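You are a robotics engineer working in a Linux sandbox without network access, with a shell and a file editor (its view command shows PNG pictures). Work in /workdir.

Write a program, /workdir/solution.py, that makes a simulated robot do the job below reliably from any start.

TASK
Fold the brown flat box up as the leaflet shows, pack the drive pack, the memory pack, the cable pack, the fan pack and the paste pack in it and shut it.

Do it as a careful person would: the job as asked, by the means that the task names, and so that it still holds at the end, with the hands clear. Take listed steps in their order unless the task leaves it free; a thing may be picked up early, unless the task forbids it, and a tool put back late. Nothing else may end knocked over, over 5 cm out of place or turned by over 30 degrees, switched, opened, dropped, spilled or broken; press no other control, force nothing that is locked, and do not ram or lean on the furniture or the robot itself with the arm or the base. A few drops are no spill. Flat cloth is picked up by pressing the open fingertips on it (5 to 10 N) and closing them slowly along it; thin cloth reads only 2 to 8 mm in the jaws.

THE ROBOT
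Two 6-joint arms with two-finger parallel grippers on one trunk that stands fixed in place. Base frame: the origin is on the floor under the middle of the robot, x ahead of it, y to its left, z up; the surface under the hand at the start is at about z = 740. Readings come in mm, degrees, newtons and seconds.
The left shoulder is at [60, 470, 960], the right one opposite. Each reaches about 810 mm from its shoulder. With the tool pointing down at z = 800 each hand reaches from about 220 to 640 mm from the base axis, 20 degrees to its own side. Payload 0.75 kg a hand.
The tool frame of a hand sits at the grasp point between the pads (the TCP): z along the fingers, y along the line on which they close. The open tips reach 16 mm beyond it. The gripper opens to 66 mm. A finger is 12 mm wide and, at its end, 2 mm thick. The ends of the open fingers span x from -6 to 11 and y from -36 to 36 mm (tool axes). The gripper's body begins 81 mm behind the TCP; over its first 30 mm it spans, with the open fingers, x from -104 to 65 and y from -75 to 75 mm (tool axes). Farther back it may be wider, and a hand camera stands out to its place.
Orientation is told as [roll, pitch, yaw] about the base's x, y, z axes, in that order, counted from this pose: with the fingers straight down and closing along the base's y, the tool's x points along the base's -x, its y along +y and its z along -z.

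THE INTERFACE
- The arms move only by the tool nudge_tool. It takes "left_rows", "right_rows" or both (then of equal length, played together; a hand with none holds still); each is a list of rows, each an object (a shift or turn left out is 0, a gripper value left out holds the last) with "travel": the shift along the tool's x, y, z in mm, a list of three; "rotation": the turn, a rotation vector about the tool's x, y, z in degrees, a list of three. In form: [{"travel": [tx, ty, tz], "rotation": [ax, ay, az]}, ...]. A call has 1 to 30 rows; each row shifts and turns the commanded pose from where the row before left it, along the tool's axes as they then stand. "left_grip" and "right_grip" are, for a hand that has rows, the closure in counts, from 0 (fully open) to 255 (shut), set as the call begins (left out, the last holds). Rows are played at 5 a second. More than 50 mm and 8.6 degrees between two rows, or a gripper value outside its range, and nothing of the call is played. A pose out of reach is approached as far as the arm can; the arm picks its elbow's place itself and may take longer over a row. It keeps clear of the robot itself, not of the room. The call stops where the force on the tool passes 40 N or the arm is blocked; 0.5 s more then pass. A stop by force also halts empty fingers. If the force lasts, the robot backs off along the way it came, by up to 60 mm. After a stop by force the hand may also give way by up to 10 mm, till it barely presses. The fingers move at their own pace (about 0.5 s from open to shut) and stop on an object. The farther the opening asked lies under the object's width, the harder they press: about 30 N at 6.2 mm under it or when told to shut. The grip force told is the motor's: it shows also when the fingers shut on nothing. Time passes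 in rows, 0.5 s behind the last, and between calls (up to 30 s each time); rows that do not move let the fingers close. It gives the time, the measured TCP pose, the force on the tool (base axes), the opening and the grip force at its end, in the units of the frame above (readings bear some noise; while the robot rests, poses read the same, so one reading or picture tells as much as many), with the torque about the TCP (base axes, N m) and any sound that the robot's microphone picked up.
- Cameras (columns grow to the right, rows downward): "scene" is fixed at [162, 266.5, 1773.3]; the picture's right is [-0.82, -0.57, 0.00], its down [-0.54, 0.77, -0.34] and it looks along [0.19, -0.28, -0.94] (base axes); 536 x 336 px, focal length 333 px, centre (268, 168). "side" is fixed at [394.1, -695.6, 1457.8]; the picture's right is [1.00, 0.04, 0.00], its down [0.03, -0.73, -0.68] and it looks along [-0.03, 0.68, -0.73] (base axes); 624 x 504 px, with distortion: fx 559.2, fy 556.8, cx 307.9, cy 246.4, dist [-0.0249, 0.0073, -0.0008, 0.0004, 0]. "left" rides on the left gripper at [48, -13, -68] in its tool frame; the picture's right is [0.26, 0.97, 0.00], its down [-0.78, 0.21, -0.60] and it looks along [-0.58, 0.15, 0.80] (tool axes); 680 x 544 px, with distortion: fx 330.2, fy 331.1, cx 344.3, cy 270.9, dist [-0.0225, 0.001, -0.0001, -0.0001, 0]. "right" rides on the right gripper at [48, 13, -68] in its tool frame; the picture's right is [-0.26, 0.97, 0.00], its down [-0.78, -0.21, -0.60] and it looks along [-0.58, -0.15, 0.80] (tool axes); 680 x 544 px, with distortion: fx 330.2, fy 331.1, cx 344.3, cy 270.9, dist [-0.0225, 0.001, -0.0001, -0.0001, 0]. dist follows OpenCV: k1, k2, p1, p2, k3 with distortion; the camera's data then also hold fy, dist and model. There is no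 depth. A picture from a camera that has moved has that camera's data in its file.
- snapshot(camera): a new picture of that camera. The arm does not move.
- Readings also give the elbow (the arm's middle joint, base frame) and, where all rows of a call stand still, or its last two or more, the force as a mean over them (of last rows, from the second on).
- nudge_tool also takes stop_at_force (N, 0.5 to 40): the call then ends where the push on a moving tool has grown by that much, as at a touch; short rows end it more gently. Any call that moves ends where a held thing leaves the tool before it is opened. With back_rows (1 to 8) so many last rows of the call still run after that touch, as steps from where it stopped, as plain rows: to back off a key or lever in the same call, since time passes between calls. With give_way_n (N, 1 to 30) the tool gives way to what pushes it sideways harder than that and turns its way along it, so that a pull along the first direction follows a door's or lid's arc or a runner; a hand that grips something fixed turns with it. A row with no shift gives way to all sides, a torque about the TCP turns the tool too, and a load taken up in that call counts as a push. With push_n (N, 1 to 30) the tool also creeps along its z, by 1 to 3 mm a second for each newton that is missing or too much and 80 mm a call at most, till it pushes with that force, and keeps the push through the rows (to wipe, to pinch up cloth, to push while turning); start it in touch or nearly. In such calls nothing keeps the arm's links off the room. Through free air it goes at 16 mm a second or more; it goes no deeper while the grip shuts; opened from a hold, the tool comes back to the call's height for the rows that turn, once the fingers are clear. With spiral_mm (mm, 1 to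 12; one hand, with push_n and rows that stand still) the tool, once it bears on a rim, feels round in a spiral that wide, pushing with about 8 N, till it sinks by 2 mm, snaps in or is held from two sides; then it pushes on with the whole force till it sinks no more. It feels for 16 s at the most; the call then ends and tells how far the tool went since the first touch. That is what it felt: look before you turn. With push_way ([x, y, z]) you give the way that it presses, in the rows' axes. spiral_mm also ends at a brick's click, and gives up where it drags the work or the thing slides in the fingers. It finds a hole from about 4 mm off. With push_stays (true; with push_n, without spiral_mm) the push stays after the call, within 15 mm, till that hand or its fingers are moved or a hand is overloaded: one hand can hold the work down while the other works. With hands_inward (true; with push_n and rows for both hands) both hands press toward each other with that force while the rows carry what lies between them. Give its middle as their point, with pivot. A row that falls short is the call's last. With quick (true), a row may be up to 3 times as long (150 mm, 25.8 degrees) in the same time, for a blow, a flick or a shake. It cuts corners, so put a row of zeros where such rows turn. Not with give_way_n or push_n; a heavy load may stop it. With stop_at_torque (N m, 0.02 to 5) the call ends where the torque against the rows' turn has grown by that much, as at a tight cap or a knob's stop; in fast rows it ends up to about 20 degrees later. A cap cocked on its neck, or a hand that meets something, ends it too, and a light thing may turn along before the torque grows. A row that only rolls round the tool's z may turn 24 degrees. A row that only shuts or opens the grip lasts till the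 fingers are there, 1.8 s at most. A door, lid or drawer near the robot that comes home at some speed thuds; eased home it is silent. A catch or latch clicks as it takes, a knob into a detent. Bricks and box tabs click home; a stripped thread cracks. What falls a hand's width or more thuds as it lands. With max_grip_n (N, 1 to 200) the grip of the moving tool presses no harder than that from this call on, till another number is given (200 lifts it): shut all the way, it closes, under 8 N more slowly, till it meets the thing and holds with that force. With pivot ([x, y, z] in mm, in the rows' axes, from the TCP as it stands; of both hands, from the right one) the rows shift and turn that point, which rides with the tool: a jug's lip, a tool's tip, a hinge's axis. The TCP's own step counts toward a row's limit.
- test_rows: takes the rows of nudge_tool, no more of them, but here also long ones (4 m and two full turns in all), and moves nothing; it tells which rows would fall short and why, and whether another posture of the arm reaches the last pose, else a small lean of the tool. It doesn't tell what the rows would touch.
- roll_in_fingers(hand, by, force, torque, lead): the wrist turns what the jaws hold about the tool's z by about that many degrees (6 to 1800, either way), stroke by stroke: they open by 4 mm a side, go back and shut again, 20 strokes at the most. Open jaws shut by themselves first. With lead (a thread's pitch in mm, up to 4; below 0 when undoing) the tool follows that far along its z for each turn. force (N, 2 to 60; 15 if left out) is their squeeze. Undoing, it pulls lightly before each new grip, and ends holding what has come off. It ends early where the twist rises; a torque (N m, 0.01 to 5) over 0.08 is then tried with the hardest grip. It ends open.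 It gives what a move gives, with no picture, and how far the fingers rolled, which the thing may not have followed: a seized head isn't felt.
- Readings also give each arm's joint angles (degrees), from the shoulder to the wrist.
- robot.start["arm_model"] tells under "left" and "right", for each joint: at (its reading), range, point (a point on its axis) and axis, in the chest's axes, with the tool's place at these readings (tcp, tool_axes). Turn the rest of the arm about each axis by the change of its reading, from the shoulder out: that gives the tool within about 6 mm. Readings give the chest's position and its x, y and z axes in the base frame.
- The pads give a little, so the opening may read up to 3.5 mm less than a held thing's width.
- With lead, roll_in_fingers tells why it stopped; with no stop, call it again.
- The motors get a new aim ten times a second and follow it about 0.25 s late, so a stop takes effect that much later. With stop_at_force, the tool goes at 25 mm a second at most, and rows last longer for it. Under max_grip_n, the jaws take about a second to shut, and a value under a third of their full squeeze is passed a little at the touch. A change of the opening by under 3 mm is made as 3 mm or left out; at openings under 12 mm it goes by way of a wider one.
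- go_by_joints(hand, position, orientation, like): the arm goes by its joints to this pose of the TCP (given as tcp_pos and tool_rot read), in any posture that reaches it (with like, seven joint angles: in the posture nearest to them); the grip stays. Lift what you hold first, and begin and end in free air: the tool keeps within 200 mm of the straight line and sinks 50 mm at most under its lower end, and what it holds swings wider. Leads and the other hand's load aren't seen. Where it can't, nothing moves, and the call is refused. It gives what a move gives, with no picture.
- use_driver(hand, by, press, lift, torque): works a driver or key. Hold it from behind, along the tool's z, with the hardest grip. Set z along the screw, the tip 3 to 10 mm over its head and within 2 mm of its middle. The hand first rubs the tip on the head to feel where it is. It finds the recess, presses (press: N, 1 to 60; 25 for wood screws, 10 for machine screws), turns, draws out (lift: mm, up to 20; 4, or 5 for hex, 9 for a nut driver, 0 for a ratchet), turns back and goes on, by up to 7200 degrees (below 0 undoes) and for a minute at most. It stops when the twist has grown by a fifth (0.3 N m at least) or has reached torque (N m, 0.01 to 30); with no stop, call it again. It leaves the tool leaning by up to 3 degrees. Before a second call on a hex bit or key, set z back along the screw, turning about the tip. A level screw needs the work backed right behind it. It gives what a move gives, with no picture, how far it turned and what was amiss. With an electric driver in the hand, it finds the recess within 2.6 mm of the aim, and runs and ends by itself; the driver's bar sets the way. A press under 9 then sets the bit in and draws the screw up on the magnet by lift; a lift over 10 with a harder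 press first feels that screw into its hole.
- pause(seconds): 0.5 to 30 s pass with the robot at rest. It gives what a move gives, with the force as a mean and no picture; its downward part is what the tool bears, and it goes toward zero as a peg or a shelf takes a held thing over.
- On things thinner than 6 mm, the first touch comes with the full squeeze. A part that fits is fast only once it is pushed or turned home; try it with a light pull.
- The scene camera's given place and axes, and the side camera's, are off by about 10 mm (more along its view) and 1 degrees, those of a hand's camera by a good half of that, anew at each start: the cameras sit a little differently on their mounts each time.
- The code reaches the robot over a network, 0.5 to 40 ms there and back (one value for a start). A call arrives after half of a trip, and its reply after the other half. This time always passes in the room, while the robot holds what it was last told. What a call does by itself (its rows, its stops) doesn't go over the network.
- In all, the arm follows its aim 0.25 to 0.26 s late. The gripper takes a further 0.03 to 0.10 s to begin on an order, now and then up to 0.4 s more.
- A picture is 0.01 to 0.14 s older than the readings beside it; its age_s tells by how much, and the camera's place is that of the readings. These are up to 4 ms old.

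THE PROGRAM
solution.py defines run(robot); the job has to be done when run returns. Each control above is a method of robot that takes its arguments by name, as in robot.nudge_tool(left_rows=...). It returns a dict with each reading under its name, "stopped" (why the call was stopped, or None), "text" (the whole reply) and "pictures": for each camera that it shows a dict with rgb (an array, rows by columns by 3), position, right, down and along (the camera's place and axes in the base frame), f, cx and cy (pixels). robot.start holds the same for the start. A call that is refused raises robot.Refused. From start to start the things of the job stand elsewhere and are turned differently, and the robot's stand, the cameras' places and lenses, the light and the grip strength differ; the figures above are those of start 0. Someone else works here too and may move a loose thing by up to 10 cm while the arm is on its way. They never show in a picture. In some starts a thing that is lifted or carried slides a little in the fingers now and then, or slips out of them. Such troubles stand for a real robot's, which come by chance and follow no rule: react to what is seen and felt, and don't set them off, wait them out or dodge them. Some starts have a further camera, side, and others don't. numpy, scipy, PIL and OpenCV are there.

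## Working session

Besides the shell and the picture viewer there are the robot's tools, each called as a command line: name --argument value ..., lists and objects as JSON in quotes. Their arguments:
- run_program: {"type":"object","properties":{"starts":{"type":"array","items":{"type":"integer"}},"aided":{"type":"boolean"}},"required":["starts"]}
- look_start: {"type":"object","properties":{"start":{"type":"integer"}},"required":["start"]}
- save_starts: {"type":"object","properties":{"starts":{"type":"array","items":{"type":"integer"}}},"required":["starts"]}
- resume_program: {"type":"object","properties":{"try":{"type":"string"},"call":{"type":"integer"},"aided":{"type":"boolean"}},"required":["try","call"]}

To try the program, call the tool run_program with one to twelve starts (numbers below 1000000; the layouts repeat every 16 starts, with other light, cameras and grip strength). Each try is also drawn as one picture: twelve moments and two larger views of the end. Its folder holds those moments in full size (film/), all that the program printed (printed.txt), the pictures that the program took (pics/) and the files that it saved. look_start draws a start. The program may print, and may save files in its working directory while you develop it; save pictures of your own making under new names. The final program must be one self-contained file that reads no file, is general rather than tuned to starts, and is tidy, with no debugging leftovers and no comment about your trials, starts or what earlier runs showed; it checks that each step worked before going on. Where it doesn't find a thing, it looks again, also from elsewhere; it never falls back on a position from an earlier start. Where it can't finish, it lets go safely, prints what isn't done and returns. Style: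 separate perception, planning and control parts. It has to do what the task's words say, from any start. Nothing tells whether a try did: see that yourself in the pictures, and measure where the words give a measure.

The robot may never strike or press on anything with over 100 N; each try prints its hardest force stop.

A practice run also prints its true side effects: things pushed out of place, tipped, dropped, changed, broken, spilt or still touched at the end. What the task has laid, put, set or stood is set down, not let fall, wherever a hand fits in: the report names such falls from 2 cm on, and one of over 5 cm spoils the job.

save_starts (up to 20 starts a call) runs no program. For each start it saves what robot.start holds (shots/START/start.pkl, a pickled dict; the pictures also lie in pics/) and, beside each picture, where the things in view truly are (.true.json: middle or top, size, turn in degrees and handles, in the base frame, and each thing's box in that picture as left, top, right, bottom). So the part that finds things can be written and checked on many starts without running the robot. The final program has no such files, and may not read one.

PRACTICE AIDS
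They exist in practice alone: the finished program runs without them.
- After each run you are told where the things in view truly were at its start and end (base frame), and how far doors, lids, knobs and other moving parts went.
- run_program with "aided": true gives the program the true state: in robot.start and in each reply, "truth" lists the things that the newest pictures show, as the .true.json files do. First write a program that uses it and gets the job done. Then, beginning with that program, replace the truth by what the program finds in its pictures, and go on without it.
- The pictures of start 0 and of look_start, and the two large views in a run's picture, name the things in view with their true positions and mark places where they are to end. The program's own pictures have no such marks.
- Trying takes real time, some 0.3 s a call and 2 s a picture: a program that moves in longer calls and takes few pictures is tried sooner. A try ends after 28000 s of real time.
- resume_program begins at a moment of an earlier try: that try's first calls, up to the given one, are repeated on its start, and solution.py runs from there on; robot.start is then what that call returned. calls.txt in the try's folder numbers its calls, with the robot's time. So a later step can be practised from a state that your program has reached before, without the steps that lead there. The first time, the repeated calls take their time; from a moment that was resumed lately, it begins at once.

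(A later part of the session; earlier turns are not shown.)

```bash
cd /workdir && ls && cat runs/037_start1/log.txt | tail -60
```

```text
__pycache__
dev
pics
runs
shots
solution.py
src
start0
t1.py
t2.py
t3.py
t4.py
t5.py
t6.py
t7.py
v
>> plan_front
right room 20.0 pen 1.2 hold side- 12.8 1.5
pinch 1.8 32.8
      est held [415.5 -32.9  -0.1] back=2 lid=-2 side+=80 front ear+=77 back ear+=69 wing+=-2 side-=79 front ear-=84 back ear-=84 wing-=1
[172] held (416, -35, 741, -1, 0) bwall=2 -bear=84 -fear=84 -wing=1 -side=86 +fear=77
[173] lifted tip(r130,3° y32) F1,4 w0/26 | (414, -36, 766, -1, 11) bwall=3 -bear=84 -fear=84 -wing=1 -side=75 +fear=77
[175] under tip(r106,4° y30) F5,4 w0/26 | (416, -31, 766, 1, 12) bwall=3 -bear=84 -fear=84 -wing=1 -side=75 +fear=77
[177] down tip(r100,20° y32) F5,-5 w0/26 | (417, -28, 742, 1, 0) bwall=4 fwall=16 innerwall=9 -bear=84 -fear=84 -wing=1 -side=88 +fear=77 walltop=10
[178] up tip(r98,42° y31) F3,-4 w0/26 | (417, -28, 742, 1, 0) bwall=4 fwall=34 innerwall=11 -bear=84 -fear=84 -wing=1 -side=88 +fear=77 walltop=12
[179] up tip(r90,67° y24) F1,-5 w0/25 | (417, -28, 742, 1, 0) bwall=4 fwall=61 innerwall=7 -bear=84 -fear=86 -side=87 +fear=81 +side=76 walltop=8
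[180] up tip(r89,87° y22) F5,2 w0/26 | (417, -28, 741, 1, 0) bwall=4 fwall=82 innerwall=6 -bear=84 -fear=89 -side=87 +fear=87 +side=75 walltop=7
[181] roll tip(r34,113° y22) F7,6 w25/0 | (417, -28, 741, 1, 0) bwall=4 fwall=91 innerwall=12 -bear=84 -fear=90 -side=87 +fear=93 +side=75 walltop=14
[182] roll tip(r36,147° y20) F4,8 w50/2 | (419, -26, 741, 2, 0) bwall=4 fwall=91 innerwall=14 -bear=84 -fear=93 -side=87 +fear=100 +side=77 walltop=43
[183] roll tip(r36,-180° y19) F1,7 w51/2 | (419, -26, 741, 2, 0) bwall=4 fwall=89 innerwall=15 -bear=84 -fear=90 -side=88 +fear=104 +side=87 walltop=77
  !! 184 ['stopped in row 3 (right hand): the held thing left the tool; the commanded pose is now the measured one']
[185] roll tip(r33,-156° y21) F5,7 w40/1 | (419, -26, 741, 2, 0) bwall=3 fwall=88 innerwall=35 -bear=84 -fear=90 -side=88 +fear=90 +side=88 walltop=85
  !! 186 ['stopped in row 4 (right hand): the held thing left the tool; the commanded pose is now the measured one']
[187] roll tip(r33,-146° y20) F5,6 w30/1 | (419, -27, 741, 2, 0) bwall=3 fwall=88 innerwall=39 -bear=84 -fear=89 -side=89 +fear=89 +side=89 walltop=91
CK astride 187 t 271.2 pics 4
[188] low tip(r23,122° y19) F3,6 w30/2 | (419, -27, 741, 2, 0) bwall=3 fwall=89 innerwall=60 -bear=84 -fear=90 -side=89 +fear=90 +side=89 walltop=93
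[190] shut tip(r23,113° y19) F-10,-4 w14/33 | (418, -31, 742, 1, 0) bwall=3 fwall=89 innerwall=94 -bear=84 -fear=90 -side=88 +fear=90 +side=88 walltop=76
[192] dragged tip(r14,137° y20) F-2,19 w16/11 | (418, -32, 742, 0, 0) bwall=4 fwall=89 innerwall=98 -bear=84 -fear=90 -side=88 +fear=90 +side=88 walltop=74
[194] open tip(r24,116° y20) F-3,-6 w20/2 | (416, -34, 749, 0, 4) bwall=2 fwall=89 innerwall=92 -bear=84 -fear=90 -side=91 +fear=90 +side=88 walltop=75
[196] dragged tip(r12,145° y21) F1,19 w17/10 | (416, -34, 742, 0, 0) bwall=2 fwall=89 innerwall=95 -bear=84 -fear=90 -side=88 +fear=90 +side=88 walltop=75
  !! 197 ['stopped in row 1 (right hand): the force on the tool passed its limit at 40 N (the readings are from after the stop); the commanded pose is now the measured one']
 1559, in todo
    log('>>',planner.__name__,*a); do(p,*a); j.look_at_box(p.hand,'scene'); B('after'); T('done'); sync()
                                   ~~^^^^^^
  File "solution.py", line 1465, in fold_front
    self.lock_front(plan, hinge)
    ~~~~~~~~~~~~~~~^^^^^^^^^^^^^
  File "solution.py", line 1482, in lock_front
    arms.grip(hand, 19)
    ~~~~~~~~~^^^^^^^^^^
  File "solution.py", line 1200, in grip
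    self.play({hand: [self[hand].aim] * rows}, {hand: opening}, max_grip_n=squeeze)
    ~~~~~~~~~^^^^^^^^^^^^^^^^^^^^^^^^^^^^^^^^^^^^^^^^^^^^^^^^^^^^^^^^^^^^^^^^^^^^^^
  File "solution.py", line 1149, in play
    raise Failed(f"the arms were stopped ({stopped or 'out of reach'})")
<run_path>.Failed: the arms were stopped (stopped in row 1 (right hand): the force on the tool passed its limit at 40 N (the readings are from after the stop); the commanded pose is now the measured one)
```

```bash
cd /workdir && wc -l src/* && cat src/a_geom.py src/d_move.py
```

```text
  242 src/a_geom.py
  365 src/b_see.py
  253 src/c_plan.py
  147 src/c_steps.py
  194 src/d_move.py
   46 src/e_job.py
  241 src/f_fold.py
 1488 total
"""Fold a flat mailer box, put five packs into it and shut it, with two soft arms.

Lengths are in mm and angles in degrees; poses are 4 x 4 matrices in the base frame.
"""
import functools
import itertools
import math
import re

import cv2
import numpy as np
from scipy.ndimage import map_coordinates
from scipy.optimize import least_squares
from scipy.spatial import cKDTree
from scipy.spatial.distance import cdist
from scipy.spatial.transform import Rotation

TABLE = 740.0
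HANDS = ("left", "right")
X, Y, Z = np.eye(3)


class Failed(Exception):
    """A step could not be done."""


# ============================================================ geometry

def sin(angle):
    return math.sin(math.radians(angle))


def cos(angle):
    return math.cos(math.radians(angle))


def wrap(angle, period=360.0):
    return (angle + period / 2) % period - period / 2


def unit(vector):
    vector = np.asarray(vector, float)
    return vector / np.linalg.norm(vector, axis=-1, keepdims=True)


def rigid(position=(0, 0, 0), axes=None):
    pose = np.eye(4)
    pose[:3, 3] = position
    if axes is not None:
        pose[:3, :3] = axes
    return pose


def rotation(vector):
    """The matrix of a rotation vector given in degrees."""
    return cv2.Rodrigues(np.radians(np.asarray(vector, float)))[0]


def rotation_vector(matrix):
    return np.degrees(Rotation.from_matrix(matrix).as_rotvec())


def turn(axis, angle, about=(0, 0, 0)):
    axes = rotation(unit(axis) * angle)
    return rigid(about - axes @ np.asarray(about, float), axes)


def nudged(pose, change):
    """The pose shifted and turned by a six-vector given in its own axes."""
    return pose @ rigid(change[:3], rotation(change[3:]))


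def apply(pose, points):
    return np.asarray(points, float) @ pose[:3, :3].T + pose[:3, 3]


def inverse(pose):
    return rigid(-pose[:3, :3].T @ pose[:3, 3], pose[:3, :3].T)


def between(start, end, share):
    swing = rotation_vector(start[:3, :3].T @ end[:3, :3])
    return rigid(start[:3, 3] + share * (end[:3, 3] - start[:3, 3]), start[:3, :3] @ rotation(share * swing))


def apart(first, second):
    """Distance and angle between two poses."""
    swing = rotation_vector(first[:3, :3].T @ second[:3, :3])
    return np.linalg.norm(first[:3, 3] - second[:3, 3]), np.linalg.norm(swing)


def aligned(along, across):
    """Axes whose z is `along` and whose y lies toward `across`."""
    z = unit(along)
    y = unit(across - z * np.dot(across, z))
    return np.column_stack([np.cross(y, z), y, z])


# ============================================================ the arms

SHOULDER = {"left": np.array([60.0, 470.0, 960.0]), "right": np.array([60.0, -470.0, 960.0])}
MIRROR = {"left": -1.0, "right": 1.0}
UPPER_ARM = np.array([60.0, 0.0, 300.0])
FOREARM = 300.0
WRIST_TO_TCP = 199.7
JOINT_RANGE = np.array([[-172, -101, 8, -170, 8, -170], [172, 68, 172, 170, 121, 170]], float)
JOINT_STIFFNESS = np.radians([75.0, 265.0, 227.0, 78.0, 80.0, 20.0])       # N m per degree
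TOOL_AT_ZERO = np.diag([-1.0, 1.0, -1.0])
TIP = np.array([4.0, 0.0, 16.0])                  # between the fingertips, in the tool frame
WIDEST = 66.0


def forward(hand, joints):
    """The tool's pose, and each joint's axis with a point on it."""
    sign = MIRROR[hand]
    waist = rotation(Z * sign * joints[0])
    upper = waist @ rotation(Y * joints[1])
    fore = upper @ rotation(Y * joints[2])
    rolled = fore @ rotation(Z * sign * joints[3])
    tool = rolled @ rotation(Y * joints[4]) @ rotation(Z * sign * joints[5])
    elbow = SHOULDER[hand] + upper @ UPPER_ARM
    wrist = elbow + FOREARM * fore[:, 2]
    axes = np.array([sign * Z, waist[:, 1], waist[:, 1], sign * fore[:, 2], rolled[:, 1], sign * tool[:, 2]])
    points = np.array([SHOULDER[hand], SHOULDER[hand], elbow, wrist, wrist, wrist])
    return rigid(wrist + WRIST_TO_TCP * tool[:, 2], tool), axes, points


def solve(hand, pose):
    """The joint angles that give this pose of the tool, or None where it is too far."""
    reach = pose[:3, 3] - WRIST_TO_TCP * pose[:3, 2] - SHOULDER[hand]
    span, upper = np.linalg.norm(reach), np.linalg.norm(UPPER_ARM)
    if not 20 < span < upper + FOREARM - 0.2:
        return None
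    heading = math.degrees(math.atan2(reach[1], reach[0]))
    slope = math.degrees(math.acos(reach[2] / span))
    at_shoulder = math.acos((upper ** 2 + span ** 2 - FOREARM ** 2) / (2 * upper * span))
    at_wrist = math.acos((FOREARM ** 2 + span ** 2 - upper ** 2) / (2 * FOREARM * span))
    shoulder = slope - math.degrees(at_shoulder + math.atan2(UPPER_ARM[0], UPPER_ARM[2]))
    dip = slope + math.degrees(at_wrist)
    rest = (rotation(Z * heading) @ rotation(Y * dip)).T @ pose[:3, :3]
    first, pitch, last = np.degrees([math.atan2(rest[1, 2], rest[0, 2]), math.acos(np.clip(rest[2, 2], -1, 1)),
                                     math.atan2(rest[2, 1], -rest[2, 0])])
    sign = MIRROR[hand]
    return np.array([sign * heading, shoulder, dip - shoulder, sign * first, pitch, sign * last])


def joint_load(hand, joints, force, point):
    """The joint torques (N m) with which the tool exerts this force at this point of its frame."""
    pose, axes, points = forward(hand, joints)
    return np.cross(axes, apply(pose, point) - points) @ force / 1000


def read_pose(reply, hand):
    axes = Rotation.from_euler("xyz", reply[hand + "_tool_rot"], degrees=True).as_matrix()
    return rigid(reply[hand + "_tcp_pos"], axes @ TOOL_AT_ZERO)


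# ============================================================ the box
# Its frame lies under the middle of the floor: u runs across, v toward the lid, z up.
# Panels with a + or - in their name lie on that side of u.

CARD = 3.0
SIDE_U, WALL_V, EAR_V, WING_U = 101.5, 86.5, 83.0, 96.0
RIDGE_V, INNER_V, LID_V, FLAP_V = 140.0, 146.5, 140.0, 302.4
LENGTH = {"side": 52.0, "wing": 46.5, "flap": 43.6, "front": 53.5}      # from a panel's crease to its edge
HALF_WIDTH = {"side": 70.0, "wing": 35.0, "flap": 70.0, "front": 80.0}  # how far from its middle it is worked


def box_panels():
    """Each panel's parent, a point on its crease, the way it leads from there, and its flat outline."""
    def both_ways(half):
        return half + [(-u, v) for u, v in reversed(half)]

    panels = {
        "floor": (None, (0, 0), (0, 1), both_ways([(SIDE_U, -WALL_V), (SIDE_U, WALL_V)])),
        "front": ("floor", (0, -WALL_V), (0, -1), both_ways([(102, -RIDGE_V), (102, -WALL_V)])),
        "ridge": ("front", (0, -RIDGE_V), (0, -1), both_ways([(98.5, -INNER_V), (98.5, -RIDGE_V)])),
        "inner": ("ridge", (0, -INNER_V), (0, -1), both_ways([(96.5, -198), (98.5, -INNER_V)])),
        "back": ("floor", (0, WALL_V), (0, 1), both_ways([(102, WALL_V), (102, LID_V)])),
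        "lid": ("back", (0, LID_V), (0, 1), both_ways([(98, LID_V), (99, FLAP_V)])),
        "flap": ("lid", (0, FLAP_V), (0, 1), both_ways([(94, FLAP_V), (82, 346)])),
    }
    for mark, s in (("+", 1), ("-", -1)):
        def placed(outline, along=1):
            return [(s * u, along * v) for u, v in outline][::s * along]

        ear = [(104, EAR_V), (152.5, EAR_V), (152.5, 123), (143, 143), (104, 143)]
        wing = [(WING_U, 145), (108.5, 148), (122, 160), (142.5, 193), (142.5, 280), (WING_U, 298.5)]
        side = [(SIDE_U, -EAR_V), (153.5, -EAR_V), (153.5, EAR_V), (SIDE_U, EAR_V)]
        panels["side" + mark] = ("floor", (s * SIDE_U, 0), (s, 0), placed(side))
        panels["front ear" + mark] = ("side" + mark, (s * 128, -EAR_V), (0, -1), placed(ear, -1))
        panels["back ear" + mark] = ("side" + mark, (s * 128, EAR_V), (0, 1), placed(ear))
        panels["wing" + mark] = ("lid", (s * WING_U, 236), (s, 0), placed(wing))
    return panels


PANELS = box_panels()
CREASES = list(PANELS)[1:]


def kind(name):
    return name.rstrip("+-")


def twin(name):
    return kind(name) + ("-" if name.endswith("+") else "+")


def family(name):
    """A panel and all that hang on it."""
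    return [name] + [kin for child in CREASES if PANELS[child][0] == name for kin in family(child)]


def crease_line(name):
    """A point on a panel's crease and the axis about which it folds, as the blank lies flat."""
    _, point, way, _ = PANELS[name]
    return np.array([*point, CARD / 2]), np.cross([*way, 0], Z)


def fold(frame, angles):
    """For each panel the pose that carries it from its place in the flat blank to where it stands."""
    poses = {"floor": frame}
    for name in CREASES:
        point, axis = crease_line(name)
        poses[name] = poses[PANELS[name][0]] @ turn(axis, angles[name], point)
    return poses


def box_frame(x, y, yaw):
    return rigid((x, y, TABLE), rotation(Z * yaw))


def heading_of(frame):
    return math.degrees(math.atan2(frame[1, 0], frame[0, 0]))


def slab(name):
    """The corners of a panel, lower face first."""
    return np.array([(u, v, z) for z in (0, CARD) for u, v in PANELS[name][3]], float)


SLABS = {name: slab(name) for name in PANELS}


# ============================================================ control

SAG = np.array([0.0, 0.95, 0.45, 0.0, 0.0, 0.0])
STICTION = np.array([0.12, 0.68, 0.38, 0.15, 0.2, 0.2])
NO_FORCE = np.zeros(3)


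def divided(start, stations):
    """These stations {hand: pose}, with more between those that are too far apart for one row."""
    result = []
    for end in stations:
        gaps = [apart(start[hand], end[hand]) for hand in end]
        parts = max(1, *(math.ceil(max(distance / 49, angle / 8.5)) for distance, angle in gaps))
        result += [{hand: between(start[hand], end[hand], (i + 1) / parts) for hand in end} for i in range(parts)]
        start = end
    return result


def steps(poses):
    """The rows that lead from the first of these poses through the others."""
    changes = [inverse(before) @ after for before, after in zip(poses, poses[1:])]
    return [{"travel": change[:3, 3].tolist(), "rotation": rotation_vector(change[:3, :3]).tolist()} for change in changes]


class Arm:
    """One arm's command: where it should truly be, and what it is told so as to get there."""

    def __init__(self, hand, scene):
        self.hand, self.scene = hand, scene
        self.aim = None                   # the pose that the robot was last told
        self.goal = None                  # where the tool is meant to be
        self.force = NO_FORCE             # what it is meant to exert there
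        self.contact = TIP
        self.way = np.zeros(6)            # which way each joint last turned, -1 to 1
        self.lag = np.array([SAG + STICTION, SAG - STICTION])
        self.reading = self.joints = None

    def read(self, reply):
        self.reading = read_pose(reply, self.hand)
        joints = solve(self.hand, self.reading)
        self.joints = np.delete(np.array(reply[self.hand + "_joint angles"], float), 2)
        if joints is not None and np.abs(joints - self.joints).max() < 1:
            self.joints = joints

    @property
    def true_joints(self):
        return self.joints + self.scene.joint_errors(self.hand)

    @property
    def pose(self):
        return forward(self.hand, self.true_joints)[0]

    @property
    def balls(self):
        return balls(self.hand, self.pose, self.true_joints)

    def rest_here(self):
        self.goal, self.force = self.pose, NO_FORCE

    def joints_for(self, pose):
        joints = solve(self.hand, pose)
        if joints is None:
            raise Failed(f"the {self.hand} hand can't reach far enough")
        return joints

    def aim_for(self, joints, change, force):
        """The pose to command so that the joints, turning by `change`, get here and exert this force."""
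        self.way = np.clip(self.way + change / 0.12, -1, 1)
        lag = self.lag[0] + (self.lag[1] - self.lag[0]) * (self.way + 1) / 2
        give = joint_load(self.hand, joints, force, self.contact) / JOINT_STIFFNESS
        told = joints - self.scene.joint_errors(self.hand) - lag + give
        return forward(self.hand, np.clip(told, JOINT_RANGE[0] - 2, JOINT_RANGE[1] + 2))[0]

    def learn_lag(self):
        """After a move through free air, note how far each joint stayed behind its command."""
        told = solve(self.hand, self.aim)
        for side, chosen in enumerate((self.way < -0.99, self.way > 0.99)):
            if told is not None:
                usual = SAG + (1 - 2 * side) * STICTION
                learnt = np.clip(self.lag[side] + 0.7 * (self.joints - told - self.lag[side]), usual - 0.7, usual + 0.7)
                self.lag[side, chosen] = learnt[chosen]


class Arms:
    """Moves the two arms in true coordinates, and takes pictures."""

    def __init__(self, robot, scene):
        self.robot, self.scene = robot, scene
        self.arm = {hand: Arm(hand, scene) for hand in HANDS}
        self.reply = None
        self.heard = ""
        self.take(robot.start)

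    def __getitem__(self, hand):
        return self.arm[hand]

    def take(self, reply):
        self.reply = {key: value for key, value in reply.items() if key != "pictures"}
        self.heard += " ".join(line for line in reply.get("text", "").split("\n") if "sound" in line or "hear" in line)
        for arm in self.arm.values():
            arm.read(reply)

    def wait(self, seconds):
        self.take(self.robot.pause(seconds=seconds))

    def opening(self, hand):
        return self.reply[hand + "_grip_width"]

    def picture(self, camera):
        return Picture(camera, self.robot.snapshot(camera=camera)["pictures"][camera])

    def swing(self, hand, pose):
        """Go there by the joints; this also makes the robot's command known exactly."""
        arm = self[hand]
        joints = arm.joints_for(pose)
        aim = arm.aim_for(joints, joints - arm.true_joints, NO_FORCE)
        angles = Rotation.from_matrix(aim[:3, :3] @ TOOL_AT_ZERO).as_euler("xyz", degrees=True)
        self.take(self.robot.go_by_joints(hand=hand, position=aim[:3, 3].tolist(), orientation=angles.tolist(),
                                          like=np.insert(joints, 2, 0.0).tolist()))
        arm.aim, arm.goal, arm.force = aim, pose, NO_FORCE

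    def play(self, aims, openings=None, **options):
        """Command these poses, one a row. A stop ends the step, unless it was only for something leaving the fingers."""
        aims = {**{hand: [self[hand].aim] for hand in openings or ()}, **aims}
        grips = {hand + "_grip": round(255 * (1 - width / WIDEST)) for hand, width in (openings or {}).items()}
        stations = [{hand: poses[min(i, len(poses) - 1)] for hand, poses in aims.items()}
                    for i in range(max(len(poses) for poses in aims.values()))]
        while stations:
            stations = divided({hand: self[hand].aim for hand in aims}, stations)
            batch = stations[:30]
            rows = {hand + "_rows": steps([self[hand].aim] + [station[hand] for station in batch]) for hand in aims}
            self.take(self.robot.nudge_tool(**rows, **grips, **options))
            stopped = self.reply["stopped"]
            for hand in aims:
                self[hand].aim = self[hand].reading if stopped else batch[-1][hand]
            if stopped and "left the tool" in self.reply["text"]:
                row = re.search(r"in row (\d+)", self.reply["text"])
                stations = stations[min(int(row[1]) if row else len(batch), len(batch)) - 1:]
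            elif stopped or "as far as the arm can" in self.reply["text"]:
                raise Failed(f"the arms were stopped ({stopped or 'out of reach'})")
            else:
                stations = stations[30:]

    def move(self, paths, step=25.0, forces=None, free=False, **options):
        """Lead the tools along straight lines through these poses, while their forces go over to `forces`."""
        paths = {hand: [self[hand].goal, *(path if isinstance(path, list) else [path])] for hand, path in paths.items()}
        legs = max(len(path) for path in paths.values()) - 1
        paths = {hand: path + path[-1:] * (legs + 1 - len(path)) for hand, path in paths.items()}
        counts = [max(1, *(math.ceil(max(distance / step, angle / min(7.5, 0.6 * step)))
                           for distance, angle in (apart(*path[leg:leg + 2]) for path in paths.values())))
                  for leg in range(legs)]
        aims = {}
        for hand, path in paths.items():
            arm = self[hand]
            poses = [between(*path[leg:leg + 2], (i + 1) / count) for leg, count in enumerate(counts) for i in range(count)]
            wanted = np.asarray((forces or {}).get(hand, arm.force), float)
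            if wanted.ndim == 1:
                poses += poses[-1:] * (len(poses) == 1 and not np.array_equal(wanted, arm.force))
                pushes = [(arm.force + wanted) / 2] + [wanted] * (len(poses) - 1)
            else:
                wanted = np.vstack([arm.force, wanted])
                pushes = [wanted[leg] + (wanted[leg + 1] - wanted[leg]) * (i + 1) / count
                          for leg, count in enumerate(counts) for i in range(count)]
            joints = [arm.true_joints if free else arm.joints_for(arm.goal)] + [arm.joints_for(pose) for pose in poses]
            aims[hand] = [arm.aim_for(after, after - before, push) for before, after, push in zip(joints, joints[1:], pushes)]
            arm.goal, arm.force = path[-1], pushes[-1]
        self.play(aims, **options)
        for hand in paths if free else ():
            self[hand].learn_lag()

    def settle(self, *hands, within=0.8):
        """Trim the commands until these free hands stand at their goals."""
        for _ in range(3):
            misses = {hand: apart(self[hand].pose @ rigid(TIP), self[hand].goal @ rigid(TIP)) for hand in hands}
            off = [hand for hand, (distance, angle) in misses.items() if distance > within or angle > 0.6 * within]
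            if not off:
                return
            self.move({hand: self[hand].goal for hand in off}, free=True)

    def travel(self, targets, **options):
        """Go through free air to these poses, by a way that is clear."""
        starts = {hand: self[hand].goal for hand in HANDS}
        for stage in Space(self.scene).route(starts, targets, {hand: self.opening(hand) for hand in HANDS}):
            paths = {hand: joint_path(hand, self[hand].goal, pose, 4) for hand, pose in stage.items()
                     if max(apart(self[hand].goal, pose)) > 1}
            if paths:
                self.move(paths, 42.0, {hand: NO_FORCE for hand in paths}, free=True, **options)

    def grip(self, hand, opening, squeeze=200, rows=1):
        """Open or shut one hand where it stands."""
        self.play({hand: [self[hand].aim] * rows}, {hand: opening}, max_grip_n=squeeze)
        return self.opening(hand)
```

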